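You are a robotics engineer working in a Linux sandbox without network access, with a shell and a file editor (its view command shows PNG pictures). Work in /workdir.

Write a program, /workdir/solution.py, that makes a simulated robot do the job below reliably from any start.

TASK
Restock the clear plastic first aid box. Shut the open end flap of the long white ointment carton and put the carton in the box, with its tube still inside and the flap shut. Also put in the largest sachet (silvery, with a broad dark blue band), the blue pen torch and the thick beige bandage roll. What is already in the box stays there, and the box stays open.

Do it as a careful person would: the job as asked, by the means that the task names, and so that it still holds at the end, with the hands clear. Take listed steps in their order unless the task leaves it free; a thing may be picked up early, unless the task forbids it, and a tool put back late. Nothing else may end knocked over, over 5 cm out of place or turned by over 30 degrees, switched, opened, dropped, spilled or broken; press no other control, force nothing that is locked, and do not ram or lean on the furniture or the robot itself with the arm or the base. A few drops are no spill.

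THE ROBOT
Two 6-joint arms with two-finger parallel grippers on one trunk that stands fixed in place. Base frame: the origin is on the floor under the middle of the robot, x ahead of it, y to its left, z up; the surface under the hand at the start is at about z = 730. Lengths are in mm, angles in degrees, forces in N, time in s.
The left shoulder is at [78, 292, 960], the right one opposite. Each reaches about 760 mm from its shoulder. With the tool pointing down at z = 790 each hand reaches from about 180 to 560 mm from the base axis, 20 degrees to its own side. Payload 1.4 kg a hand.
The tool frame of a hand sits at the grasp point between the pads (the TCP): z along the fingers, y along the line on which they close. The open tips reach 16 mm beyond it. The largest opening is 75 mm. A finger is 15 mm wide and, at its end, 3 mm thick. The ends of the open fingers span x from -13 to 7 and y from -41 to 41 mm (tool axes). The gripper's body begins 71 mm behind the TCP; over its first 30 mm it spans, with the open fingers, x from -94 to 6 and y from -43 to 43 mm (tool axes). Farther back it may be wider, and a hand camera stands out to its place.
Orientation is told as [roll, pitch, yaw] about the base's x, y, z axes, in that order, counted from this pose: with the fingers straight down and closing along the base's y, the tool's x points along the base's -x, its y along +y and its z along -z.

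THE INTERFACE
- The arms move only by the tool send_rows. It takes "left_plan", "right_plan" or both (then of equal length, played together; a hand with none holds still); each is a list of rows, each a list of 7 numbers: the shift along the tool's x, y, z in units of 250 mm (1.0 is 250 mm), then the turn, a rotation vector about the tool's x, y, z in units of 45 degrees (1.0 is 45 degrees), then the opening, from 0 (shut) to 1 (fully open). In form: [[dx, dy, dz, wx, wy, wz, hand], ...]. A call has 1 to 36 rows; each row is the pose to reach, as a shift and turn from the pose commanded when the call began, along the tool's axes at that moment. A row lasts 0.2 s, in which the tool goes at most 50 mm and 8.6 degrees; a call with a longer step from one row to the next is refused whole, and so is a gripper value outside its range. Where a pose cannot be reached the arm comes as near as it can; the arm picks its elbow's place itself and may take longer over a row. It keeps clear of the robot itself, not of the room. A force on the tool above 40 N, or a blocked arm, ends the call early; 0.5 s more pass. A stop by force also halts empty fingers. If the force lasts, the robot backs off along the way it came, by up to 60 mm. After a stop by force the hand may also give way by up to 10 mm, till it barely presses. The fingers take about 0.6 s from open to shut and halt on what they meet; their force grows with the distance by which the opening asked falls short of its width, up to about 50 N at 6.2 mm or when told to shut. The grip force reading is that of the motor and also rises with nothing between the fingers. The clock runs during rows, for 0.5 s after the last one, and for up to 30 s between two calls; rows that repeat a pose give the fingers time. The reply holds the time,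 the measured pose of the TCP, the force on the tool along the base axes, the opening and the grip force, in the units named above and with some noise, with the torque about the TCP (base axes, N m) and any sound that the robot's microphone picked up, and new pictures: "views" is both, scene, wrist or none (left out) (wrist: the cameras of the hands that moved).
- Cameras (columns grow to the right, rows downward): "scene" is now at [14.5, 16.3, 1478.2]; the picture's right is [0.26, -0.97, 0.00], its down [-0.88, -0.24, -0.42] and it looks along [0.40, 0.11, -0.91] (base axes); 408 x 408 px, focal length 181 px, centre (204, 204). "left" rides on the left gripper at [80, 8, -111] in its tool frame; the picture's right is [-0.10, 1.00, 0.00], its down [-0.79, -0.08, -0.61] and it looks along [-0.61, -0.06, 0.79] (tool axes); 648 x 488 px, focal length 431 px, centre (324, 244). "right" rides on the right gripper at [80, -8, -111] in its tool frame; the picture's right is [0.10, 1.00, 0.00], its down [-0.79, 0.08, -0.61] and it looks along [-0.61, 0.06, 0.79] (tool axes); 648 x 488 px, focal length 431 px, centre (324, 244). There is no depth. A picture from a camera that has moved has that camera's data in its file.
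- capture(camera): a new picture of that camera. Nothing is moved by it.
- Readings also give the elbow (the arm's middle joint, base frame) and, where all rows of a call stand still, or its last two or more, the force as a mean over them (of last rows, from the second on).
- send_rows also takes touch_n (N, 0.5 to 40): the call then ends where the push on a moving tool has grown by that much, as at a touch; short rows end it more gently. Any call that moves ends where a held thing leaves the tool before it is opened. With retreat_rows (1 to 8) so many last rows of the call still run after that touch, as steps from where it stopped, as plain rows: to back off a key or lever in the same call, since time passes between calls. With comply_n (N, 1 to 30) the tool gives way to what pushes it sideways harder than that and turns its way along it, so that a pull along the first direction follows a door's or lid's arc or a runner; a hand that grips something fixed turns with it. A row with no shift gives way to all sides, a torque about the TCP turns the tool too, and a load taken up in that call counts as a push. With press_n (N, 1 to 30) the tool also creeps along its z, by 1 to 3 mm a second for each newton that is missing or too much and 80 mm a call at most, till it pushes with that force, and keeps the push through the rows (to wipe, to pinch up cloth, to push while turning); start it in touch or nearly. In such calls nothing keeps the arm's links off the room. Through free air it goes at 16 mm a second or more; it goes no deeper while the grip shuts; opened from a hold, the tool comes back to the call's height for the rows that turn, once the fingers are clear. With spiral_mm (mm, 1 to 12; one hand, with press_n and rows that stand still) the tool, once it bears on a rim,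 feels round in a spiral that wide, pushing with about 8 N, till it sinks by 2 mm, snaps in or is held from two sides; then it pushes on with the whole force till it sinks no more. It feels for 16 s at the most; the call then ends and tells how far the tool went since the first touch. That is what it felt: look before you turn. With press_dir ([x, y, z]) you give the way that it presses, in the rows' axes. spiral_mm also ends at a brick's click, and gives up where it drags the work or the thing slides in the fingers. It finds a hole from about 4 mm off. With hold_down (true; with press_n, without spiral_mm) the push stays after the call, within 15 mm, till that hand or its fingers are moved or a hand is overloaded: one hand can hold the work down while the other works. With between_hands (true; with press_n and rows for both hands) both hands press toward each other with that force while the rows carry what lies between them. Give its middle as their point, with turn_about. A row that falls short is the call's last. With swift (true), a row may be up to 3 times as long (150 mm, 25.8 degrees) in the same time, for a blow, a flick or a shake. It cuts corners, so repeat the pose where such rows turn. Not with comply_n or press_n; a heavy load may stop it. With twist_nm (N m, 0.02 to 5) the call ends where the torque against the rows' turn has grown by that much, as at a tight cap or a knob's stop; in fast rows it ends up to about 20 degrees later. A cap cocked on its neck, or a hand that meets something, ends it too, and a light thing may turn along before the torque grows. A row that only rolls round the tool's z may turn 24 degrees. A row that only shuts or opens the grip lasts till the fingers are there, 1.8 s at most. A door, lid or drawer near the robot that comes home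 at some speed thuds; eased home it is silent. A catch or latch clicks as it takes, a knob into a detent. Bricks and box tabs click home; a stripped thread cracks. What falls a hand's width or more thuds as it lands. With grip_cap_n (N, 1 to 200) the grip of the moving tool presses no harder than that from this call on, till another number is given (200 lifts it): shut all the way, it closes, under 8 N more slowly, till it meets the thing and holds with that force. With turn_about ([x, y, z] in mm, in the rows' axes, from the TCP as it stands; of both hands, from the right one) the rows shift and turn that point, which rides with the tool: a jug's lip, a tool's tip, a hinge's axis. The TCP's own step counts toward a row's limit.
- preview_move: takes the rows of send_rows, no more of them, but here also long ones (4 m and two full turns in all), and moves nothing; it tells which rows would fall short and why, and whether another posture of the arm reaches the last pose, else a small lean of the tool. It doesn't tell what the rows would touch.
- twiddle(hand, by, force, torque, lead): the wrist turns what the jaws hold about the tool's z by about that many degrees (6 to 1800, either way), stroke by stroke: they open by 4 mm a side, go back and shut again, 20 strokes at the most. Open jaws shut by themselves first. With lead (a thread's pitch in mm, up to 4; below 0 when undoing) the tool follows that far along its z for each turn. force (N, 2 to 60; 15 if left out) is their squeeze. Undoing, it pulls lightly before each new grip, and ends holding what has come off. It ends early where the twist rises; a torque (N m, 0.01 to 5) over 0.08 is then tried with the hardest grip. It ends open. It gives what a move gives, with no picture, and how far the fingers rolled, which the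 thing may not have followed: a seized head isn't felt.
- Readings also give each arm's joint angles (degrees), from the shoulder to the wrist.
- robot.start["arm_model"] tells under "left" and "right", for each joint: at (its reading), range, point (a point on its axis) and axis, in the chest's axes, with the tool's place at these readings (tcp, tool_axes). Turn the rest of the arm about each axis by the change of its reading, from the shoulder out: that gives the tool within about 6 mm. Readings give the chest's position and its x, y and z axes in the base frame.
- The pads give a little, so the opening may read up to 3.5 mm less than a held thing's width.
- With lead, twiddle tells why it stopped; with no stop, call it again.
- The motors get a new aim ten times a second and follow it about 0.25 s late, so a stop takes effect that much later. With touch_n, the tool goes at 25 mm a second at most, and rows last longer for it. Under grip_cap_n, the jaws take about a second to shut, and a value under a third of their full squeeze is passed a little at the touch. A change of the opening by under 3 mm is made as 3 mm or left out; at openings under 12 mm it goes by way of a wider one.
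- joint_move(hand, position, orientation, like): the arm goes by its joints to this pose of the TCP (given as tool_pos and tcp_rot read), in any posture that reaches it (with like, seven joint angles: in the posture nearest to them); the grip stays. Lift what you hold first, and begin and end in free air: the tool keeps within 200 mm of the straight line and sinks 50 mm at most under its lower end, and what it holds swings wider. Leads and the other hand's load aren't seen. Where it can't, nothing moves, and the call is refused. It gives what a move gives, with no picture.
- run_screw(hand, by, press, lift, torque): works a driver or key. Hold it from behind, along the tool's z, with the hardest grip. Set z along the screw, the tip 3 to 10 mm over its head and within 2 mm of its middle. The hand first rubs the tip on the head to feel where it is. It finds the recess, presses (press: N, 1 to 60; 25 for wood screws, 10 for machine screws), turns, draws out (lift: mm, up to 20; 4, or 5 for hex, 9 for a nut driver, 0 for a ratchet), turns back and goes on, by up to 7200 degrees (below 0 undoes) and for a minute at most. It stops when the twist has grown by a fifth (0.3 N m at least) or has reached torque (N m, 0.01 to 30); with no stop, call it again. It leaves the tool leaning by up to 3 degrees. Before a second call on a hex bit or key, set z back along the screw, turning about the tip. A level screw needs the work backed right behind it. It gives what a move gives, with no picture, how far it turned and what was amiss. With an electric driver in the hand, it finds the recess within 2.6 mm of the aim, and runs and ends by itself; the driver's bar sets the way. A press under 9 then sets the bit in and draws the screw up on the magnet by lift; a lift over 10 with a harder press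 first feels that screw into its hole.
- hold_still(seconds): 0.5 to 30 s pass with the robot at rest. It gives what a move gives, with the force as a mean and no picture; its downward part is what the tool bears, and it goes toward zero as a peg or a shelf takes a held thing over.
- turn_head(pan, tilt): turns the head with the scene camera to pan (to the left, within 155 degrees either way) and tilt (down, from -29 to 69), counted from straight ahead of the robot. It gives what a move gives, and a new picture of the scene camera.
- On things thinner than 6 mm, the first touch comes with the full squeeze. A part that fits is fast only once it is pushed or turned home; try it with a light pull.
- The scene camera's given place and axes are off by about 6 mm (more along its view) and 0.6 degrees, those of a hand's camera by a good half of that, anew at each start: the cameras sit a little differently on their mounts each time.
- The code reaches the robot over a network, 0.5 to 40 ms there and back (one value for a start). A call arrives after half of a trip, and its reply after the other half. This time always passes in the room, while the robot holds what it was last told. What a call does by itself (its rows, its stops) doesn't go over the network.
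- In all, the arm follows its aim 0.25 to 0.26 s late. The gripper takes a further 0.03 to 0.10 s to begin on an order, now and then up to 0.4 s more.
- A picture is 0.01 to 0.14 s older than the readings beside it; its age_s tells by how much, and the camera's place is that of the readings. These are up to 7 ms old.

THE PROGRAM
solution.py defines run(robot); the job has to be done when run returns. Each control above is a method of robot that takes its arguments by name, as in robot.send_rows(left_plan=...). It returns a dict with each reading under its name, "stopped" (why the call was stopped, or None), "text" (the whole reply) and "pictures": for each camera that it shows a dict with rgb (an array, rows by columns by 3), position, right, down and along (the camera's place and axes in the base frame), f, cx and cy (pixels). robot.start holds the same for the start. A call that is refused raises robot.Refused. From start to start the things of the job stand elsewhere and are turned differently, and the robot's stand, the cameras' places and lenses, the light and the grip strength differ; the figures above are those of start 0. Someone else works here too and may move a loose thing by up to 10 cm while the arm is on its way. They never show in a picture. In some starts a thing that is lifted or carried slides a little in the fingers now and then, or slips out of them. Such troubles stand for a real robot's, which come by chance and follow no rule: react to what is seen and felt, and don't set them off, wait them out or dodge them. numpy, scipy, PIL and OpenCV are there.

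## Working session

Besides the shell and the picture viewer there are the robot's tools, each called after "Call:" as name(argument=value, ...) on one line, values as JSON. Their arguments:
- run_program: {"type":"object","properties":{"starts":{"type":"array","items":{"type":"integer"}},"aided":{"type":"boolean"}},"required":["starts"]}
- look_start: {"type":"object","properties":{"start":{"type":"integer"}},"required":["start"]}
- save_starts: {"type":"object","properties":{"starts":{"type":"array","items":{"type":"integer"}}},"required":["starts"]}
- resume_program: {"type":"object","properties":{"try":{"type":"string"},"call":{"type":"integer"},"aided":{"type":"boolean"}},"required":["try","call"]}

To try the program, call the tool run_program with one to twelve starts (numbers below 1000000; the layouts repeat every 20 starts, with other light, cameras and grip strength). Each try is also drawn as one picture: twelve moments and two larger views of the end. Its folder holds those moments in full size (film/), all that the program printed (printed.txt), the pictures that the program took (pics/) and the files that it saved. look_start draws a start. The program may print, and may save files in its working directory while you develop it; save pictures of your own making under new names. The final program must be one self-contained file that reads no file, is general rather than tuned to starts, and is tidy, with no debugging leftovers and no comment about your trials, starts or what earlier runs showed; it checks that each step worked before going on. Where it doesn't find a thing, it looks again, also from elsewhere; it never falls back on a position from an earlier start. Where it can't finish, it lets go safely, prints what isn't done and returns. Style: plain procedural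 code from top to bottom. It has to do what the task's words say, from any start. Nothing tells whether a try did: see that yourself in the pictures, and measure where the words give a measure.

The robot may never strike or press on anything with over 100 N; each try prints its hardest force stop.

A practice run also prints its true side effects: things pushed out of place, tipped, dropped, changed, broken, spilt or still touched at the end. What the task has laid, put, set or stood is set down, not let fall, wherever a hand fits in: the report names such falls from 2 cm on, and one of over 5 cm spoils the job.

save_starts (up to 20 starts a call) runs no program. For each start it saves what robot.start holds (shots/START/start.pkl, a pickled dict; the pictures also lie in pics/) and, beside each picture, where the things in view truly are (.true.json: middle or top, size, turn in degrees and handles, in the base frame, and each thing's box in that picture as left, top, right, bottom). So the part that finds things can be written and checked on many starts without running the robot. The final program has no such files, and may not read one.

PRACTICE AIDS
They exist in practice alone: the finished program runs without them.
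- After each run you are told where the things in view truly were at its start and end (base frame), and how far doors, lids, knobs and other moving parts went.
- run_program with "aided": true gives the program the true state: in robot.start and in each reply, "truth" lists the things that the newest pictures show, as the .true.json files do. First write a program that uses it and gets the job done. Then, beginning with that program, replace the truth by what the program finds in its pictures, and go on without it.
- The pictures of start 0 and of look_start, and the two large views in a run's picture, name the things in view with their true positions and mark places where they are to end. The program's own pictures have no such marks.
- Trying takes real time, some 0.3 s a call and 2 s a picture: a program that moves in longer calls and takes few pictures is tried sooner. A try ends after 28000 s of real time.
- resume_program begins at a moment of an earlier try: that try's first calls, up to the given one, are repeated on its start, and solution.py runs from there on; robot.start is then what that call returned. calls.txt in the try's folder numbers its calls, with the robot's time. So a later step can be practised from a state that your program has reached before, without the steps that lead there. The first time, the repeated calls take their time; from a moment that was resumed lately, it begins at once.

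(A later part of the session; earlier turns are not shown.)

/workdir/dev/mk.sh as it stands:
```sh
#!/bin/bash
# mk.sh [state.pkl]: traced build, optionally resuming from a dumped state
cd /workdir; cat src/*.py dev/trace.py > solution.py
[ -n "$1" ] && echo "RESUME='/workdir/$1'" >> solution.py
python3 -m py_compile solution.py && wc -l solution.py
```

```bash
cd /workdir && cat src/50_find.py src/60_survey.py
```

```text
# ---------------------------------------------------------------- finding things

# How a thing looks from above, at a level over its foot. Each patch is (x from, x to, y from, y to) in the thing's own axes
# with its (darkness, blueness, greenness) against the table, or None for a part that is not judged.
# Darkness wider than span counts as shadow. A fit under least is no find. flipped is where a fit the wrong way round puts it.
CARTON_TOP = [((-68, 64, -14, 17), (0, 0, 0)), ((-59, 59, -3.6, 7.9), (0.7, 0.17, 0)), ((-40, 29, -1.6, 5.9), (0.42, 0.04, 0)),
              ((39, 54, -1, 5), (0.42, 0.07, 0)), ((-43, 5, 10, 13.5), (0.2, 0, 0)), ((26, 56, 10, 14), (0.25, 0, 0))]
LOOKS = {
    "open carton": {"level": 25, "span": 20, "weights": (1, 1.5, 1.5), "least": 0.53,
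                    "patches": [((59, 84, -14, 14), (0, 0, 0)), ((66.5, 76.4, -14, 14), (0.57, 0.16, 0))] + CARTON_TOP},
    "carton": {"level": 25, "span": 20, "weights": (1, 1.5, 1.5), "least": 0.53, "patches": CARTON_TOP},
    "sachet": {"level": 2, "flipped": (-5, -49), "weights": (1, 1, 2), "least": 0.62,
               "patches": [((-56, 56, -39, 33), (0.06, 0, 0)), ((-42, 50, -12, 28), (0.17, 0.02, 0)), ((-42, -22, -12, 24), (0.28, 0.12, 0)),
                           ((-44.6, 39.5, -31.6, -17.4), (0.62, 0.45, 0.02)), ((-41, 36, -28, -21), (0.42, 0.27, 0.02))]},
    "torch": {"level": 8, "depth": 6, "weights": (0.3, 1, 2), "least": 0.55,
              "patches": [((-90, 90, -20, 20), (0.1, 0, 0)), ((-59, 55, -9, 9), (0.5, 0.7, 0.03)), ((17, 44, -5, 5), None)]},
    "bandage": {"level": 21, "depth": 13, "weights": (0, 1, 1.5), "least": 0.6,
                "patches": [((-52, 52, -35, 35), (0, 0, 0)), ((-39, 39, -22, 22), (0, -0.31, 0.07))]},
    "box": {"level": 9, "weights": (1, 0, 0), "least": 0.4,
            "patches": [((-100, 100, -139, 139), (0, 0, 0)), ((-85, 85, -112, 112), (0.9, 0, 0)), ((-73, 73, -124, 124), (0.9, 0, 0)),
                        ((-73, 73, -112, 112), None)]},
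}


def table_white(view):
    pixels = view["rgb"][view["free"] > 0][::7].astype(np.float32)
    grey = pixels.mean(axis=1)
    low, high = np.percentile(grey, [55, 90])
    return np.maximum(np.median(pixels[(grey >= low) & (grey <= high)], axis=0), 1)


def marks_of(view, kind, frame, half, scale):
    """A plan of how dark, blue and green each point is against the table, and how steeply the view sees it."""
    eye = local(frame, view["pose"][0])
    plan, seen = plan_of(view, cv2.GaussianBlur(view["rgb"], (0, 0), view["f"] / eye[2]), frame, half, scale)
    plan = plan / view["white"]
    grey = plan.mean(axis=2) * seen
    if kind == "box":
        dark = np.clip((0.45 - grey) / 0.25, 0, 1)
    else:
        ground = cv2.morphologyEx(grey, cv2.MORPH_CLOSE, np.ones((int(LOOKS[kind].get("span", 36) * scale) | 1,) * 2))
        dark = 1 - (grey + 0.02) / (ground + 0.02)
    red, green, blue = np.log(plan + 0.08).transpose(2, 0, 1)
    x, y = np.meshgrid(np.arange(grey.shape[1]) / scale - half[0], half[1] - np.arange(grey.shape[0]) / scale)
    steep = (eye[2] ** 2 / ((x - eye[0]) ** 2 + (y - eye[1]) ** 2 + eye[2] ** 2)) ** 3
    return np.dstack([dark, blue - red, green - (red + blue) / 2]), seen * steep


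def marks(views, kind, frame, half, scale):
    """The marks pooled over some views, and what they saw. A thing with depth has its tint both above and below the frame."""
    total, weight, depth = 0.0, 0.0, LOOKS[kind].get("depth", 0) * UP
    for view in views:
        plan, steep = marks_of(view, kind, shifted(frame, depth), half, scale)
        if depth.any():
            under, also = marks_of(view, kind, shifted(frame, -depth), half, scale)
            plan, steep = np.where(np.abs(under[..., 1:2]) < np.abs(plan[..., 1:2]), under, plan), np.minimum(steep, also)
        total, weight = total + plan * steep[..., None], weight + steep
    return total / (weight[..., None] + 1e-4) * LOOKS[kind]["weights"], weight > 1e-3


def stencil(kind, scale):
    """A thing's look as a square image: its three marks, and how much each point is judged."""
    patches = LOOKS[kind]["patches"]
    reach = int(np.ceil(scale * max(np.hypot(np.abs(box[:2]).max(), np.abs(box[2:]).max()) for box, _ in patches)))
    steps = np.arange(-reach, reach + 1)
    image = np.zeros((len(steps), len(steps), 4), np.float32)
    for (x0, x1, y0, y1), values in patches:
        across = np.clip(np.minimum(steps - x0 * scale, x1 * scale - steps) + 0.5, 0, 1)
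        down = np.clip(np.minimum(-steps - y0 * scale, y1 * scale + steps) + 0.5, 0, 1)
        paint = np.zeros(4) if values is None else np.r_[np.multiply(values, LOOKS[kind]["weights"]), 1]
        image += np.outer(down, across)[..., None] * (paint - image)
    return image


def match(views, kind, frame, half, scale, angles, allowed=None):
    """The best place and turn of a thing within half of a frame's origin: its pose, and how well the part in sight fits."""
    image = stencil(kind, scale)
    reach = len(image) // 2
    plan, seen = marks(views, kind, frame, (half[0] + reach / scale, half[1] + reach / scale), scale)
    stack = np.dstack([2 * plan, -(plan ** 2).sum(axis=2)]).astype(np.float32)
    x, y = np.meshgrid(np.arange(stack.shape[1] - 2 * reach) / scale - half[0], half[1] - np.arange(stack.shape[0] - 2 * reach) / scale)
    places = apply(frame, np.dstack([x, y, 0 * x]))
    barred = 0 if allowed is None else 9.0 * ~allowed(places)
    best = (None, -np.inf)
    for angle in angles:
        kernel = cv2.warpAffine(image, cv2.getRotationMatrix2D((reach, reach), float(angle), 1), image.shape[:2])
        energy = (kernel[..., :3] ** 2).sum(axis=2)
        in_sight = cv2.matchTemplate(seen.astype(np.float32), energy, cv2.TM_CCORR)
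        fits = cv2.matchTemplate(stack, kernel, cv2.TM_CCORR) / np.maximum(in_sight, 0.7 * energy.sum()) - barred
        row, column = np.unravel_index(fits.argmax(), fits.shape)
        if fits[row, column] > best[1]:
            best = ((places[row, column], frame[1] @ about_z(angle)), float(fits[row, column]))
    return best


def refine(views, kind, place):
    """A thing's pose on its foot, very near a place, and how well it fits there."""
    level = LOOKS[kind]["level"] * UP
    pose, fit = match(views, kind, shifted(place, level), (14, 8), 1.5, np.arange(-5, 5.1, 0.5))
    return shifted(pose, -level), fit


def track(views, kind, place):
    """Like refine, but None unless the thing is still there and fits no better some centimetres off."""
    level = LOOKS[kind]["level"] * UP
    rough = match(views, kind, shifted(place, level), (60, 40), 0.5, range(-12, 13, 4))[0]
    pose, fit = refine(views, kind, place)
    return pose if fit > max(0.2, refine(views, kind, shifted(rough, -level))[1] - 0.1) else None


def find(views, kind, near, reach, allowed=None):
    """Seek a thing within reach of a place, or else all over the table. Gives its pose on its foot; None where nothing fits."""
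    level = LOOKS[kind]["level"]
    middle, half = ((420, 60, TABLE), (320, 540)) if near is None else (near[0], (reach, reach))
    rough = match(views, kind, flat_pose(*(middle + level * UP), 0), half, 0.4, range(0, 360, 5), allowed)[0]
    places = [compose(rough, flat_pose(0, 0, -level, 0)), compose(rough, flat_pose(*LOOKS[kind].get("flipped", (0, 0)), -level, 180))]
    if near is not None and (allowed is None or allowed(near[0])):
        places.append(near)
    pose, fit = max((refine(views, kind, place) for place in places), key=lambda one: one[1])
    return pose if fit > LOOKS[kind]["least"] else None


def flap_stands_out(views, carton):
    """Whether the dark band of the flap shows beyond the carton's end, seen from above."""
    darkness = marks(views, "carton", compose(carton, flat_pose(73, 0, 25, 0)), (9, 11), 1.0)[0][..., 0]
    return darkness.mean(axis=0).max() > 0.38


def changes(before, after, box):
    """How many square mm look otherwise in a second view from the same place: inside the box, and along its walls."""
    (old, seen), (new, still_seen) = (plan_of(view, cv2.GaussianBlur(view["rgb"], (0, 0), 1.5) / view["white"],
                                              shifted(box, 38 * UP), (90, 129), 1.0) for view in (before, after))
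    near = np.ones((9, 9), np.uint8)
    seen = cv2.erode((seen & still_seen).astype(np.uint8), near) > 0
    new = new * np.median(old[seen] / (new[seen] + 0.01), axis=0)
    changed = seen & (np.maximum(new - cv2.dilate(old, near), cv2.erode(old, near) - new).max(axis=2) > 0.12)
    return changed[22:-22, 22:-22].sum(), changed.sum() - changed[14:-14, 14:-14].sum()


def bottle_first(views, box):
    """The box's pose, turned so that the brown bottle in it lies at its -y end."""
    blueness = marks(views, "sachet", shifted(box, 34 * UP), (60, 100), 0.5)[0][..., 1]
    return box if np.percentile(blueness[-32:], 5) < np.percentile(blueness[:32], 5) else compose(box, flat_pose(0, 0, 0, 180))


# ---------------------------------------------------------------- looking round

# Rows of an overview: the hand's x, its height over the table and its outward lean.
OVERVIEWS = ([(225, 260, 0), (320, 290, 10), (420, 290, 15)], [(260, 330, -8), (370, 330, 25), (440, 220, 30)])


def overview(bot, hand, rows):
    """Pictures of a hand's side of the table from high up."""
    views, columns = [], (340, 110) if hand == "left" else (-230, -40)
    park(bot, other(hand))
    for y, order in zip(columns, (1, -1)):
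        for x, height, lean in rows[::order]:
            poses = [(np.array([x - short, y, TABLE + height]), turn([0, -lean, 0]) @ FINGERS_DOWN) for short in (0, 40, 80)]
            reached = [joints for joints in (motor_angles(bot["arms"][hand], pose) for pose in poses) if joints is not None]
            views += look_from(bot, hand, reached[:1])
    return views


def look_from(bot, hand, stations):
    """A picture from each of these joint angles to which there is a free way."""
    views, bot["arms"][hand]["opening"] = [], OPEN
    for joints in stations:
        if route(bot, hand, joints_of(bot, hand), joints) is not None:
            travel(bot, hand, joints)
            views.append(look(bot, hand))
    return views


def look_down(bot, place):
    """A picture of a place on the table, from as steeply above as a hand can take it clear of the box's walls and the trunk."""
    walls, point = box_blocks(bot["places"]["box"]) + trunk_blocks(), laid_flat(place)[0]

    def cost(joints):
        sight = np.linspace(point + 20 * UP, camera_pose(bot["arms"][hand], joints)[0], 20)
        slant = np.degrees(np.arccos(unit(sight[-1] - sight[0])[2]))
        return slant + max(30 - gap_to(np.c_[sight, np.zeros(20)], walls), 0) + np.abs(joints - joints_of(bot, hand)).sum() / 40

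    for distances, hand in itertools.product(((260, 320), (380, 440)), nearest_first(bot, point)):
        park(bot, other(hand))
        for joints in sorted(viewpoints(bot, hand, point, distances, (-25, -12, 0, 15, 30)), key=cost):
            for view in look_from(bot, hand, [joints]):
                return view
    raise Trouble("no hand can look at a place")


def look_again(bot, view):
    """A new picture from where an earlier one was taken."""
    park(bot, other(view["hand"]))
    bot["arms"][view["hand"]]["opening"] = OPEN
    travel(bot, view["hand"], view["joints"])
    return look(bot, view["hand"])


def guise(bot, kind):
    return "open carton" if kind == "carton" and not bot["flap shut"] else kind


def spot(bot, views, kind, near=None, reach=135):
    """Find a thing in the views, apart from the box and the other things, and note its place. Tells whether it was found."""
    taken = [block(place, (-90, -129, -50), (90, 129, 99)) if name == "box" else block_of(bot, name, 10)
             for name, place in bot["places"].items() if name != kind and name not in bot["stowed"]]

    def allowed(points):
        return np.all([(np.abs(local(pose, points)) > half)[..., :2].any(axis=-1) for pose, half in taken], axis=0)

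    place = find(views, guise(bot, kind), near and laid_flat(near), reach, allowed if taken and kind != "box" else None)
    if place is not None:
        bot["places"][kind] = bottle_first(views, place) if kind == "box" else place
    return place is not None


def seek(bot, kind):
    """Find a thing anew: from several sides round its last place, then all over the table. Tells whether it was found."""
    last = bot["places"].get(kind)
    for hand in [] if last is None else nearest_first(bot, last[0]):
        park(bot, other(hand))
        views = look_from(bot, hand, most_varied(viewpoints(bot, hand, laid_flat(last)[0], (350, 410)), 3))
        if views and spot(bot, views, kind, last):
            return True
    return any(spot(bot, [view for hand in HANDS for view in overview(bot, hand, rows)], kind) for rows in OVERVIEWS)


def level_arms(bot, views, points):
    """Raise or lower the whole model so that the print on the carton lies at the carton's height. Tells whether it could."""
    on_top = local(bot["places"]["carton"], points)
    on_top = on_top[(np.abs(on_top - [0, 0, 25]) < [55, 14, 20]).all(axis=1)]
    if len(on_top) < 30:
        return False
    rise = 25 - np.median(on_top[:, 2])
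    for arm in bot["arms"].values():
        arm["errors"][-1] += rise
    for view in views:
        view["pose"] = shifted(view["pose"], rise * UP)
    return True


def survey(bot):
    """Look the table over, calibrate both arms on what they see, and note where the things lie."""
    views = []
    for hand in HANDS:
        seen = overview(bot, hand, OVERVIEWS[0])
        fit_mount(bot["arms"][hand], seen)
        views += seen
    calibrate(bot["arms"], views)
    for kind in ("box", "carton"):
        if not spot(bot, views, kind) and not seek(bot, kind):
            raise Trouble("the " + kind + " is not in sight")
    for _ in range(3):
        near = []
        for hand in HANDS[::-1]:
            park(bot, other(hand))
            near += look_from(bot, hand, most_varied(viewpoints(bot, hand, apply(bot["places"]["carton"], [30, 0, 25])), 6))
        views += near
        points = calibrate(bot["arms"], views)
        if spot(bot, near, "carton", bot["places"]["carton"]) and level_arms(bot, views, points):
            for kind in ("box", "bandage", "torch", "carton", "sachet"):
                spot(bot, views, kind)
            bot["clearing"], bot["box view"] = bot["places"]["carton"], look_down(bot, bot["places"]["box"])
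            return
        seek(bot, "carton")
    raise Trouble("the arms could not be calibrated")
```

```bash
cd /workdir && cat src/70_plan.py src/80_flap.py
```

```text
# ---------------------------------------------------------------- choosing poses

# size: length, width and height. gap, loose: the opening on the way in, and to let go. low: the fingertips' height when they shut.
# sink: how much lower they feel for the table. force: the grip. held: the openings that show it is held.
# rolls, yaws: how the grip may be turned on it. leeway: its pitch and roll when it is let go. spot: where in the box it goes best.
THINGS = {
    "carton": {"size": (118, 31, 25), "gap": 48, "loose": 39, "low": 4, "sink": 0, "force": 9, "held": (21, 36),
               "rolls": (0, -6, 6, -12, 12), "yaws": (0,), "leeway": (10, 12), "spot": (-14, 12)},
    "sachet": {"size": (110, 62, 5), "gap": 42, "loose": 32, "low": 0, "sink": 12, "force": 7, "held": (0.4, 16),
               "rolls": (0,), "yaws": (0, -25, 25), "leeway": (20, 30), "spot": (32, 22)},
    "torch": {"size": (123, 19, 16), "gap": 40, "loose": 27, "low": 1.5, "sink": 4, "force": 12, "held": (11, 24),
              "rolls": (0, -8, 8, -16, 16), "yaws": (0,), "leeway": (12, 25), "spot": (-40, 15)},
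    "bandage": {"size": (77, 42, 42), "gap": 56, "loose": 49, "low": 3, "sink": 0, "force": 8, "held": (18, 48),
                "rolls": (0, -12, 12, -20, 20, -28, 28), "yaws": (0,), "leeway": (18, 40), "spot": (32, 10)},
}
RIM = 77.0
HOVER = TABLE + RIM + 50
BED = 22.0
TAPE_ROLL = ((-72, -100, 0), (-24, -66, 50))
TORCH_KEY = ((-30, -6, -30), (30, 6, 18))


def tight(gap, needed, ample):
    """The cost of a gap: none where it is ample, 1 where it is just enough, endless below that."""
    return np.where(gap >= needed, (np.maximum(ample - gap, 0) / (ample - needed)) ** 2, np.inf)


def cheapest(costs, judge, limit=50.0):
    """The number of the option that costs least once it is judged in full, and that cost; None where none will do."""
    best = None
    for k in np.argsort(costs):
        if costs[k] >= limit:
            break
        cost = costs[k] + judge(k)
        if cost < limit:
            best, limit = k, cost
    return best, np.inf if best is None else limit


def stacked(poses):
    return np.array([pose[0] for pose in poses]), np.array([pose[1] for pose in poses])


def stretch(arm, pose):
    """The cost of one pose or many in the joints: near their ends, or with the elbow almost straight."""
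    joints = rough_angles(arm, pose)
    return tight(slack(arm, joints), 3, 9) + tight(joints[..., 2], 24, 50)


def strain(bot, hand, poses, opening, others=None):
    """How hard it is for an arm to pass through these poses: in its joints, and near the trunk or the other arm."""
    arm, worst = bot["arms"][hand], 0.0
    for pose in poses:
        joints = motor_angles(arm, pose)
        if joints is None:
            return np.inf
        cost = stretch(arm, pose) + tight(gap_to_trunk(arm, joints, hand_balls(round(opening))), 4, 16)
        if others is not None:
            cost += tight(gap_between(arm_balls(arm, joints, opening), others), 12, 40)
        worst = max(worst, cost)
    return worst


def box_blocks(box):
    """The box's four walls with the lid under them."""
    return [block(box, (-85, -124, 0), (85, 124, 13))] + [
        block(compose(box, flat_pose(0, 0, 0, yaw)), (inner, -span, 0), (inner + 9, span, RIM))
        for yaw, inner, span in ((0, 73, 121), (180, 73, 121), (90, 112, 82), (270, 112, 82))]


def block_of(bot, kind, margin=0.0):
    long, wide, high = THINGS[kind]["size"]
    return block(bot["places"][kind], (-long / 2 - margin, -wide / 2 - margin, 0), (long / 2 + margin, wide / 2 + margin, high))


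def over_box(bot, kind, margin=0.0):
    return (np.abs(local(bot["places"]["box"], bot["places"][kind][0])[:2]) < np.add([73, 112], margin)).all()


def obstacles(bot, but):
    """The box and the other things that are still on the table."""
    return box_blocks(bot["places"]["box"]) + [block_of(bot, kind) for kind in bot["places"] if kind not in bot["stowed"] + [but, "box"]]


def thing_balls(kind):
    long, wide, high = THINGS[kind]["size"]
    return np.array([(x, side * (wide - high) / 2, high / 2, high / 2) for x in np.linspace(high - long, long - high, 7) / 2 for side in (-1, 1)])


def overhang(kind, place):
    """How far a thing at a place has to be drawn forward before it can be lifted well clear of the trunk's plate."""
    balls = placed(place, thing_balls(kind))
    return max(TRUNK_PLATE[1][0] + 22 - (balls[:, 0] - balls[:, 3]).min(), 0.0)


def standing(axes, middle, low, opening):
    """The pose with these axes that has a point between its fingers and its lowest fingertip at a height."""
    depth = (middle[2] + (hand_balls(round(opening))[:8, :3] @ axes[2]).min() - low) / axes[2, 2]
    return middle - axes @ [0, 0, depth], axes


def way_out(pose, height):
    """From a pose, first along the pads and then straight up, till the TCP is at a height."""
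    backed = shifted(pose, 35 * unit(UP - pose[1][:, 1] * pose[1][2, 1]))
    return [pose, backed, shifted(backed, max(height - backed[0][2], 0) * UP)]


def crowding(pose, opening, blocks):
    """How near a hand comes to the table, fingers aside, and to the obstacles, at a pose and on its way out of it."""
    balls, way = hand_balls(round(opening)), way_out(pose, pose[0][2] + 70)
    bulk = placed(pose, balls[balls[:, 2] < -30])
    cost = tight((bulk[:, 2] - bulk[:, 3]).min() - TABLE, 14, 40)
    return cost + 2 * tight(gap_to(np.vstack([placed(step, balls) for step in way + [between(*way[:2], 0.5)]]), blocks), 1, 14)


def carrying_height(kind, grasp, axes):
    """The TCP's height at which a thing, held with this grasp, is well above the box's rim."""
    balls = placed(compose((np.zeros(3), axes), grasp), thing_balls(kind))
    return TABLE + RIM + 32 - min((balls[:, 2] - balls[:, 3]).min(), -18)


@functools.lru_cache(maxsize=None)
def berths(kind):
    """Poses that a thing may have in the box, in the box's frame, and what each costs."""
    thing, poses, costs = THINGS[kind], [], []
    balls, spots = thing_balls(kind), np.array(list(itertools.product(range(-48, 49, 8), range(-80, 81, 10))), float)
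    for yaw, pitch, roll in itertools.product(range(0, 360, 30), (0, -0.5, 0.5, -1, 1), (0, -0.5, 0.5, -1, 1)):
        axes = about_z(yaw) @ turn([0, pitch * thing["leeway"][0], 0]) @ turn([roll * thing["leeway"][1], 0, 0])
        turned = balls[:, :3] @ axes.T
        turned[:, :2] -= turned[:, :2].mean(axis=0)
        places = np.c_[spots - (balls[:, :3] @ axes.T)[:, :2].mean(axis=0), np.full(len(spots), BED - (turned[:, 2] - balls[:, 3]).min())]
        plan = spots[:, None] + turned[:, :2]
        walls = ([70, 109] - np.abs(plan) - balls[:, 3:]).min(axis=(1, 2))
        tape = np.linalg.norm(plan - np.clip(plan, TAPE_ROLL[0][:2], TAPE_ROLL[1][:2]), axis=2) - balls[:, 3]
        cost = (tight(walls, 3, 12) + tight(tape.min(axis=1), 0, 10) + (((spots - thing["spot"]) / 40) ** 2).sum(axis=1)
                + pitch ** 2 + 0.5 * roll ** 2 + 0.7 * abs(np.cos(np.radians(yaw))))
        poses += [(place, axes) for place in places[np.isfinite(cost)]]
        costs += list(cost[np.isfinite(cost)])
    return stacked(poses), np.array(costs)


def clutter(bot, kind, grasp, poses):
    """At many poses of a hand, the cost of its fingers and its load meeting what is stowed already; above all the torch's key."""
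    hand = hand_balls(THINGS[kind]["loose"])
    fingers, load = placed(poses, hand[np.isin(hand[:, 2], (16, -9, -32))]), placed(poses, placed(grasp, thing_balls(kind)))
    inside = [name for name in bot["places"] if name not in (kind, "box", "sachet") and over_box(bot, name)]
    solid = [block_of(bot, name) for name in inside]
    cost = np.clip(-gap_to(fingers, solid) / 10, 0, 1) + (kind != "sachet") * np.clip(-gap_to(load, solid) / 8, 0, 2)
    keys = [block(bot["places"]["torch"], *TORCH_KEY)] if "torch" in inside else []
    return cost + 20 * np.clip(1 - np.minimum(gap_to(fingers, keys), gap_to(load, keys)) / 25, 0, 1) ** 2


def plan_put(bot, hand, kind, grasp, limit=50.0):
    """Where in the box a hand best lets go of a thing that it holds with a grasp: the hand's pose and the cost."""
    box, ((places, axes), costs) = bot["places"]["box"], berths(kind)
    to_hand, opening, blocks = invert(grasp), THINGS[kind]["loose"], box_blocks(box) + [block(box, *TAPE_ROLL)]
    places, axes = apply(box, places + axes @ to_hand[0]), box[1] @ axes @ to_hand[1]
    costs = costs + 0.5 * stretch(bot["arms"][hand], (places, axes))
    places, axes, costs = places[costs < limit], axes[costs < limit], costs[costs < limit]

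    def judge(k):
        pose = (places[k], axes[k])
        cost = crowding(pose, opening, blocks)
        return cost if cost == np.inf else cost + strain(bot, hand, way_out(pose, carrying_height(kind, grasp, axes[k]))[::2], opening)

    k, cost = cheapest(costs + clutter(bot, kind, grasp, (places, axes)), judge, limit)
    return None if k is None else (places[k], axes[k]), cost


def plan_lay(bot, hand, kind, grasp, places):
    """The hand's pose in which it best lays a held thing on the table, at or near one of some places; None where it cannot."""
    shifts, opening, blocks = list(itertools.product((0, -10, 10, -20, 20), repeat=2)), THINGS[kind]["loose"], obstacles(bot, kind)
    options = [(shifted(place, [x + overhang(kind, place), y, 0]), k + np.hypot(x, y) / 10) for k, place in enumerate(places) for x, y in shifts]

    def judge(k):
        pose = compose(options[k][0], invert(grasp))
        return (strain(bot, hand, way_out(pose, carrying_height(kind, grasp, pose[1])), opening) + crowding(pose, opening, blocks)
                + tight(gap_to(placed(options[k][0], thing_balls(kind)), blocks), 3, 15))

    k = cheapest([cost for _, cost in options], judge)[0]
    return None if k is None else compose(options[k][0], invert(grasp))


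def grips_on(bot, hand, kind, place, daring=1.0, along=0.0):
    """The poses in which a hand can take a thing at a place, with their costs.

    Daring scales how far it may lean. Along is the grip's distance from the thing's middle, as a part of its length.
    """
    thing, blocks, grips, costs = THINGS[kind], obstacles(bot, kind), [], []
    middle, drawn = np.multiply(thing["size"], [along, 0, 0.5]), np.array([overhang(kind, place), 0, 0])
    for yaw, flip, pitch, roll in itertools.product(thing["yaws"], (0, 180), (0, -12, 12, -22, 22, -32, 32), thing["rolls"]):
        axes = about_z(yaw) @ turn([roll * daring, 0, 0]) @ turn([0, pitch * daring ** 0.5, 0]) @ about_z(flip) @ FINGERS_DOWN
        grip = compose(place, standing(axes, middle, thing["low"], thing["gap"]))
        cost = strain(bot, hand, way_out(grip, HOVER), thing["gap"])
        if cost < np.inf:
            cost += crowding(grip, thing["gap"], blocks) + (pitch / 35) ** 2 + (roll / (1 + max(thing["rolls"]))) ** 2 + (yaw / 25) ** 2
        if cost < np.inf and drawn.any():
            cost += crowding(shifted(grip, drawn), thing["size"][1], blocks)
        grips.append(grip)
        costs.append(cost)
    return grips, costs


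def plan_take(bot, kind, place):
    """The hand and the grip with which a thing at a place best gets into the box, and the cost; no hand where none can."""
    best = (None, None, 50.0)
    for hand in nearest_first(bot, bot["places"]["box"][0]):
        grips, costs = grips_on(bot, hand, kind, place)
        for k in np.argsort(costs):
            if costs[k] < best[2]:
                cost = costs[k] + plan_put(bot, hand, kind, compose(invert(grips[k]), place), best[2] - costs[k])[1]
                best = (hand, grips[k], cost) if cost < best[2] else best
    return best


def plan_fetch(bot, kind):
    """A hand, the least daring grip and the places with which a thing gets to where it is easier to take; no hand where none can."""
    place = bot["places"][kind]
    goals = [compose(bot["clearing"], flat_pose(0, 0, 0, yaw)) for yaw in (0, 180, 90, 270)]
    goals.append(shifted(place, [np.clip(350 - place[0][0], -90, 90), 0, 0]))
    for daring, alongs in ((1, [0]), (1.3, [0]), (1.6, [0]), (1.3, [-0.2, 0.2]), (2, [0]), (1.6, [-0.35, 0.35]), (2, [-0.42, -0.2, 0.2, 0.42])):
        options = [(cost, hand, grip) for hand in HANDS for along in alongs for grip, cost in zip(*grips_on(bot, hand, kind, place, daring, along))]
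        for cost, hand, grip in sorted(options, key=lambda option: option[0]):
            if cost < np.inf and plan_lay(bot, hand, kind, compose(invert(grip), place), goals):
                return hand, grip, goals
    return None, None, goals


# ---------------------------------------------------------------- the carton's flap

HINGE = np.array([59.0, 0.0, 25.0])


def plan_hold(bot, hand, carton):
    """A grip across the carton near its closed end that leans away from the flap, and its cost."""
    opening, blocks, grips, costs = THINGS["carton"]["gap"], obstacles(bot, "carton"), [], []
    for flip, lean, roll in itertools.product((0, 180), (5, 15, 22, 30), (0, -4, 4, -8, 8)):
        grip = standing(turn([roll, 0, 0]) @ turn([0, -lean, 0]) @ about_z(flip) @ FINGERS_DOWN, np.array([-30, 0, 12.5]), 4, 31)
        balls = placed(grip, hand_balls(opening))
        grips.append(compose(carton, grip))
        costs.append((roll / 5) ** 2 + tight(HINGE[0] - (balls[:, 0] + balls[:, 3]).max(), -10, 45) + crowding(grips[-1], opening, blocks))
    k, cost = cheapest(costs, lambda k: strain(bot, hand, way_out(grips[k], HOVER), opening))
    return None if k is None else grips[k], cost


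def flap_way(carton, axes):
    """Poses that lead the foremost corner of the shut fingertips down onto the flap and round its hinge."""
    tips = hand_balls(0)[:8, :3] @ axes.T
    lead = tips[tips[:, 0] < tips[:, 0].min() + 1.5].mean(axis=0)
    lead[0] = tips[:, 0].min()
    radius = min(17, 21 - (lead[2] - tips[:, 2].min()))
    arc = [HINGE + radius * np.array([np.sin(a), 0, -np.cos(a)]) for a in np.radians([100, 75, 50, 25, 10])]
    return [compose(carton, (point - lead, axes)) for point in [arc[0] + [10, 0, 85], arc[0] + [0, 0, 14]] + arc]


def plan_push(bot, hand, carton, others):
    """A way for the shut fingers to fold the flap in, such that their tips touch it before their flanks do, and its cost."""
    blocks, ways, costs = obstacles(bot, "carton"), [], []
    for yaw, lean, sway in itertools.product(range(0, 360, 15), (5, 15, 22, 30, 38, 45), (0, -10, 10, -20, 20, -30, 30)):
        axes = turn([0, lean, 0]) @ turn([sway, 0, 0]) @ about_z(yaw) @ FINGERS_DOWN
        points = hand_balls(0)[:, :3] @ axes.T
        flank = points[(points[:, 2] > points[:8, 2].max() + 8) & (points[:, 2] < points[:8, 2].min() + 30)]
        behind = (flank[:, 0].min() if len(flank) else -9) - points[:8, 0].min()
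        ways.append(flap_way(carton, axes))
        costs.append(tight(behind, 0.5, 2.5) + (lean / 60) ** 2 + (sway / 40) ** 2 + 0.3 * abs(np.sin(np.radians(2 * yaw))))

    def judge(k):
        cost = strain(bot, hand, [shifted(ways[k][-1], carton[1] @ [-12, 0, 0]), ways[k][2], ways[k][0]], 0, others)
        return cost if cost == np.inf else cost + crowding(ways[k][-1], 0, blocks) + crowding(ways[k][2], 0, blocks)

    k, cost = cheapest(costs, judge)
    return None if k is None else ways[k], cost


def plan_flap(bot, carton):
    """Which hand holds the carton and how, and the way of the other one; no hand where they cannot both get at it."""
    plans = []
    for hand in HANDS:
        grip, cost = plan_hold(bot, hand, carton)
        if grip is not None:
            holder = arm_balls(bot["arms"][hand], motor_angles(bot["arms"][hand], grip), 31)
            way, more = plan_push(bot, other(hand), carton, holder)
            plans += [(cost + more, hand, grip, way)] if way else []
    return min(plans, key=lambda plan: plan[0])[1:] if plans else (None, None, None)
```

```bash
cd /workdir && cat src/90_job.py; cat dev/trace.py
```

```text
# ---------------------------------------------------------------- taking and setting down

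def go_above(bot, hand, pose, load=None):
    joints = motor_angles(bot["arms"][hand], pose)
    if joints is None:
        raise Trouble("a pose is out of reach")
    travel(bot, hand, joints, load, 38.0 if load is None else 26.0)


def work_loose(bot, hand):
    """Work empty fingers that are caught to and fro till they move freely."""
    opening = bot["arms"][hand]["opening"]
    wider = min(opening + 8, OPEN)
    for _ in range(8):
        reached = hold(bot, hand, wider, rows=3)
        hold(bot, hand, opening, rows=3)
        if reached > wider - 1:
            return


def rise(bot, hand, height=HOVER, stride=15.0):
    """Draw a hand straight out of where it is, as high as the arm allows up to a height."""
    pose, backed, hover = way_out(pose_of(bot, hand), height)
    ways = [[backed, between(backed, hover, part)] for part in (1, 0.7, 0.4, 0)] + [[between(pose, backed, 0.5)]]
    stopped = pose[0][2] < height - 15 and slide_any(bot, hand, ways, stride)
    if stopped and not bot["held"]:
        work_loose(bot, hand)
    must(stopped)


def lower(bot, hand, goals, sink=0.0):
    """Go down through some poses in small steps, and sink on by so much, unless the hand bears on something before.

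    Tells how far above the last pose it has stopped.
    """
    def there(step):
        push = bot["reply"][hand + "_wrist_force"][2]
        return push > (4.8 if step[2] > -3.5 else 9.0) or pose_of(bot, hand)[0][2] < goals[-1][0][2] - sink + 2

    slide(bot, hand, goals + [shifted(goals[-1], -(sink + 12) * UP)], 3.0, 2, there)
    return pose_of(bot, hand)[0][2] - goals[-1][0][2]


def watch(bot, hand, kind):
    """Look from close by whether a thing still lies at its place. Gives the small shift across it that this look shows.

    The look is not trusted once the thing has twice been found at its old place after all.
    """
    known = bot["places"][kind]
    place = track([look(bot, hand)], guise(bot, kind), known)
    if place is not None:
        return known[1] @ (local(known, place[0]) * [0, 1, 0])
    if bot["repeats"] < 2:
        raise Trouble("the " + kind + " is no longer where it was")
    return np.zeros(3)


def holds(bot, hand, kind):
    least, most = THINGS[kind]["held"]
    return least < bot["reply"][hand + "_width"] < most and bot["reply"][hand + "_finger_force"] > 1.2


def take(bot, hand, kind, grip):
    """Bring the open fingers down round a thing, watching it on the way, and shut them.

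    The sachet is pinched up into a fold while they press on it.
    """
    thing, (_, backed, hover) = THINGS[kind], way_out(grip, HOVER)
    park(bot, other(hand))
    bot["arms"][hand]["opening"] = thing["gap"]
    go_above(bot, hand, hover)
    settle(bot, hand, shifted(backed, 8 * UP), 4.0)
    shift = watch(bot, hand, kind)
    bot["places"][kind], backed, grip = (shifted(pose, shift) for pose in (bot["places"][kind], backed, grip))
    settle(bot, hand, backed)
    if thing["size"][2] < 22:
        lower(bot, hand, [between(backed, grip, 0.25)])
    watch(bot, hand, kind)
    if lower(bot, hand, [grip], thing["sink"]) > 11:
        raise Trouble("the fingers met something beside the " + kind)
    watch(bot, hand, kind)
    hold(bot, hand, 1.0 if kind == "sachet" else 0.0, grip_cap_n=thing["force"])
    hold(bot, hand, bot["arms"][hand]["opening"], rows=2)
    if not holds(bot, hand, kind):
        raise Trouble("the fingers missed the " + kind)


def pick_up(bot, hand, kind, grip):
    """Take a thing, draw it out from under the trunk's plate if need be, and lift it. Gives its pose in the hand."""
    take(bot, hand, kind, grip)
    pose, forward = pose_of(bot, hand), overhang(kind, bot["places"][kind])
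    grasp = compose(invert(pose), bot["places"][kind])
    grasp = shifted(grasp, [0, -apply(grasp, [0, 0, THINGS[kind]["size"][2] / 2])[1], 0])
    bot["held"], bot["taken from"] = (hand, kind, grasp), bot["places"][kind]
    if forward:
        lifted = shifted(pose, (TRUNK_PLATE[0][2] - TABLE - THINGS[kind]["size"][2] - 20) * UP)
        must(slide_any(bot, hand, [[lifted, shifted(lifted, [forward, aside * forward, 0])] for aside in (0, 0.3, -0.3, 0.6, -0.6)], 8))
    rise(bot, hand, carrying_height(kind, grasp, grip[1]), 10)
    return grasp


def release(bot, hand, kind):
    hold(bot, hand, max(THINGS[kind]["loose"], bot["reply"][hand + "_width"] + 7), rows=3)
    bot["held"] = None
    rise(bot, hand)


def set_down(bot, pose, sink=0.0):
    """Carry the held thing to where the hand has a pose, lower it till it rests, and let go."""
    hand, kind, grasp = bot["held"]
    if pose is None:
        raise Trouble("there is no place for the " + kind + " as it is held")
    _, backed, hover = way_out(pose, carrying_height(kind, grasp, pose[1]))
    go_above(bot, hand, hover, placed(grasp, thing_balls(kind)))
    settle(bot, hand, between(hover, backed, 0.4), 3.0, 10)
    if not holds(bot, hand, kind):
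        raise Trouble("the " + kind + " has slipped")
    if lower(bot, hand, [backed, pose], sink) > 42:
        raise Trouble("the " + kind + " met something on its way down")
    bot["places"][kind] = compose(pose_of(bot, hand), grasp)
    release(bot, hand, kind)


def clear_hands(bot):
    """Lay back what is still held, or note where it was lost; then open the fingers and lift both hands."""
    if bot["held"]:
        hand, kind, grasp = bot["held"]
        if holds(bot, hand, kind):
            rise(bot, hand, carrying_height(kind, grasp, pose_of(bot, hand)[1]))
            set_down(bot, plan_lay(bot, hand, kind, grasp, [bot["places"][kind], bot["clearing"]]), 5)
        else:
            bot["places"][kind], bot["held"] = compose(pose_of(bot, hand), grasp), None
    for hand in HANDS:
        if bot["arms"][hand]["opening"] < 2:
            hold(bot, hand, bot["reply"][hand + "_width"] + 14, rows=3)
        rise(bot, hand)


# ---------------------------------------------------------------- the job

def fetch(bot, kind):
    """Move a thing that lies awkwardly to the clearing where the carton lay at first, or else toward the middle of the table."""
    hand, grip, goals = plan_fetch(bot, kind)
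    if hand is None:
        raise Trouble("no hand can get at the " + kind)
    set_down(bot, plan_lay(bot, hand, kind, pick_up(bot, hand, kind, grip), goals), 5)


def fold_flap(bot, hand, way):
    """Lead the shut fingers along a way round the flap's hinge and push on till it clicks."""
    inward = bot["places"]["carton"][1] @ [-1, 0, 0]
    hold(bot, hand, 0, grip_cap_n=8)
    go_above(bot, hand, way[0])
    settle(bot, hand, way[1], 1.5)
    slide(bot, hand, way[2:] + [shifted(way[-1], 20 * inward)], 3.0, 2, lambda _: "click" in bot["reply"]["text"])
    slide(bot, hand, [shifted(way[-1], 6 * UP - 18 * inward)])
    rise(bot, hand)


def shut_flap(bot):
    """One hand holds the carton on the table while the other folds its flap in."""
    known = bot["places"]["carton"]
    hand, grip, way = plan_flap(bot, known)
    if hand is None:
        fetch(bot, "carton")
        return
    take(bot, hand, "carton", grip)
    fold_flap(bot, other(hand), [shifted(pose, bot["places"]["carton"][0] - known[0]) for pose in way])
    release(bot, hand, "carton")


def stow(bot, kind):
    """Take a thing from the table and lay it in the box."""
    hand, grip, _ = plan_take(bot, kind, bot["places"][kind])
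    if hand is None:
        fetch(bot, kind)
    else:
        set_down(bot, plan_put(bot, hand, kind, pick_up(bot, hand, kind, grip))[0])


def has_arrived(bot, kind):
    """Look whether a thing that has left the hand shows in the box and is gone from where it lay. Follows the box if that has shifted.

    Of the torch it also notes where it lies, since its key must not be touched.
    """
    before, bot["box view"] = bot["box view"], look_again(bot, bot["box view"])
    inside, walls = changes(before, bot["box view"], bot["places"]["box"])
    source, bot["taken from"] = bot["taken from"], None
    if walls > 750 and seek(bot, "box"):
        bot["box view"] = look_down(bot, bot["places"]["box"])
    if inside < 500 or not over_box(bot, kind, 0 if walls > 750 else 40) or spot(bot, [look_down(bot, source)], kind, source, 60):
        return False
    if kind == "torch":
        bot["places"][kind] = find([bot["box view"]], kind, laid_flat(bot["places"][kind], TABLE + 36), 70) or bot["places"][kind]
    return True


def locate(bot, kind):
    """Look where a thing lies on the table now, and of the carton whether its flap is shut. Tells whether it was found."""
    for sought in (False, True):
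        if seek(bot, kind) if sought else kind in bot["places"] and not over_box(bot, kind):
            view = look_down(bot, bot["places"][kind])
            if spot(bot, [view], kind, bot["places"][kind]) or sought:
                if kind == "carton":
                    bot["flap shut"] = not flap_stands_out([view], bot["places"][kind])
                return True
    return False


def restock(bot, kind):
    """Work on a thing till it is in the box, looking anew before each step and after each mishap. Tells whether it got there."""
    tried = []
    for _ in range(16):
        try:
            clear_hands(bot)
            if bot["taken from"] and has_arrived(bot, kind):
                return True
            if not locate(bot, kind):
                return False
            step, point = guise(bot, kind), bot["places"][kind][0]
            bot["repeats"] = sum(step == earlier and length(point - there) < 6 for earlier, there in tried)
            tried.append((step, point))
            if step == "open carton":
                shut_flap(bot)
            else:
                stow(bot, kind)
        except (Trouble, bot["robot"].Refused) as trouble:
            print("Looking again, since", trouble)
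    return False


def withdraw(bot):
    """Leave both hands empty and clear of the table. What cannot be laid back is set down right where it is."""
    try:
        clear_hands(bot)
    except (Trouble, bot["robot"].Refused):
        if bot["held"]:
            hand, kind, grasp = bot["held"]
            pose = pose_of(bot, hand)
            lower(bot, hand, [shifted(pose, (TABLE - compose(pose, grasp)[0][2]) * UP)])
            release(bot, hand, kind)
    for hand in HANDS:
        park(bot, hand)


def job(bot):
    for kind in THINGS:
        if kind not in bot["stowed"] and restock(bot, kind):
            bot["stowed"].append(kind)


def run(robot):
    bot = {"robot": robot, "reply": robot.start, "arms": {hand: make_arm(robot.start, hand) for hand in HANDS},
           "places": {}, "stowed": [], "flap shut": False, "held": None, "taken from": None, "repeats": 0}
    try:
        survey(bot)
        job(bot)
        withdraw(bot)
    except (Trouble, robot.Refused) as trouble:
        print("Stopped, since", trouble)
    if not bot["flap shut"]:
        print("Not done: the carton's flap is not shut.")
    for kind in THINGS:
        if kind not in bot["stowed"]:
            print("Not done: the " + kind + " was not seen to arrive in the box.")


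# ======== DEV TRACING
import pickle,os,time,sys,builtins
np.set_printoptions(suppress=True,precision=1,linewidth=200)
LOG=open('log.txt','w'); CALLS=[0]; BOT=[None]; VIEWS=[]; FR=[]
def log(*a): builtins.print(CALLS[0],*a,file=LOG,flush=True)
class Counted:
    def __init__(s,r): s.r=r; s.start=r.start; s.Refused=r.Refused
    def __getattr__(s,n):
        f=getattr(s.r,n)
        def g(**k):
            CALLS[0]+=1; rep=f(**k)
            extra=[l for l in rep.get('text','').split('\n') if l.strip() and not any(l.startswith(k) for k in('clock','left_','right_','chest','head','truth','left joints','right joints'))]
            if n!='capture' and (extra or rep.get('stopped')): log('   TEXT',' | '.join(extra)[:300],rep.get('stopped'))
            return rep
        return g
def P_(p): return None if p is None else '%s %.1f'%(p[0],heading(p[1]))
def wrapf(name,before=None,after=None):
    f=globals()[name]
    def g(*a,**k):
        if before: before(*a,**k)
        r=f(*a,**k)
        if after: after(r,*a,**k)
        return r
    globals()[name]=g
def dump(bot,tag):
    pickle.dump(({k:v for k,v in bot.items() if k!='robot'},CALLS[0]),open('state_%03d_%s.pkl'%(CALLS[0],tag),'wb')); log('== STATE',tag,'clock',bot['reply']['clock'])
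def st(bot,hand):
    r=bot['reply']; return '%s tcp %s F %s w %.1f g %.1f'%(hand[0],pose_of(bot,hand)[0],np.array(r[hand+'_wrist_force']),r[hand+'_width'],r[hand+'_finger_force'])
def keep(r,bot,hand):
    VIEWS.append(dict({k:v for k,v in r.items() if k not in('rgb',)},call=CALLS[0],places=dict(bot['places']),stowed=list(bot['stowed']),held=bot['held'],shut=bot['flap shut']))
    VIEWS[-1]['free']=cv2.imencode('.png',r['free'])[1]
wrapf('look',after=keep); refine_=refine
wrapf('locate',before=lambda bot,kind:dump(bot,kind),after=lambda r,bot,kind:log(' located',kind,r,'shut',bot['flap shut']))
wrapf('flap_stands_out',after=lambda r,views,c:log('  flapdark %.2f'%marks(views, "carton", compose(c, flat_pose(73, 0, 25, 0)), (9, 11), 1.0)[0][..., 0].mean(axis=0).max(),local(c,views[0]['pose'][0])))
wrapf('refine',after=lambda r,views,kind,place:log('  refine',kind,len(views),'fit %.2f'%r[1],P_(r[0]),'d',local(place,r[0][0])[:2]))
wrapf('spot',after=lambda r,bot,views,kind,*a:log(' spot',kind,r,P_(bot['places'].get(kind))))
wrapf('seek',before=lambda bot,kind:(log(' SEEK',kind),builtins.print('seek',kind,CALLS[0])))
wrapf('level_arms',after=lambda r,bot,*a:log(' level',r,bot['arms']['left']['errors'][-1]))
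wrapf('play',after=lambda r,bot,hand,path,*a,**k:path and bot['places'] and pose_of(bot,hand)[0][2]<840 and log('   play',len(path),st(bot,hand),'err',pose_of(bot,hand)[0]-true_pose(bot['arms'][hand],path[-1])[0],r or ''))
wrapf('hold',after=lambda r,bot,hand,o,*a,**k:log('   hold',o,st(bot,hand)))
wrapf('rise',after=lambda r,bot,hand,*a,**k:log('   rise',st(bot,hand),r or ''))
wrapf('go_above',after=lambda r,bot,hand,*a,**k:log('   above',st(bot,hand)))
wrapf('plan_take',after=lambda r,bot,kind,place:log(' plan_take',kind,r[0],r[0] and turn_of(place[1].T@r[1][1]@FINGERS_DOWN.T),'%.1f'%r[2]))
wrapf('changes',after=lambda r,*a:(log(' changed',*map(int,r)),r[0]<800 and builtins.print('changed',r,CALLS[0])))
wrapf('lower',after=lambda r,bot,hand,*a:log('   lower %.1f'%r,st(bot,hand)))
wrapf('play',after=lambda r,bot,hand,*a,**k:FR.append((CALLS[0],hand,bot['arms'][hand]['told'],bot['arms'][hand]['lead'],joints_of(bot,hand),bot['reply'][hand+'_wrist_force'])))
wrapf('set_down',before=lambda bot,pose,*a:pose and log(' set_down',P_(compose(invert(bot['places']['box']),compose(pose,bot['held'][2]))),'tilt %.0f'%np.degrees(np.arccos(np.clip(compose(pose,bot['held'][2])[1][2,2],-1,1)))))
wrapf('track',after=lambda r,views,kind,place:log('  TRACK',kind,'fit %.2f'%refine_(views,kind,place)[1],r and 'd %s %.1f'%(local(place,r[0])[:2],wrap(heading(r[1])-heading(place[1])))))
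def print(*a): builtins.print(*a,CALLS[0]); log('PRINT',*a)
_run=run
RESUME=os.environ.get('X') or None
def run(robot):
    robot=Counted(robot)
    try:
        if RESUME:
            bot,CALLS[0]=pickle.load(open(RESUME,'rb')); bot['robot']=robot; bot['reply']=robot.start; bot.setdefault('taken from',None)
            job(bot); withdraw(bot); print('stowed',bot['stowed'])
        else: _run(robot)
    except Trouble as t: print('GAVE UP',t)
    finally:
        pickle.dump(VIEWS,open('views.pkl','wb')); pickle.dump(FR,open('fr.pkl','wb'))
```

```bash
cd /workdir && dev/mk.sh && tail -3 solution.py
```

```text
1479 solution.py
    except Trouble as t: print('GAVE UP',t)
    finally:
        pickle.dump(VIEWS,open('views.pkl','wb')); pickle.dump(FR,open('fr.pkl','wb'))
```

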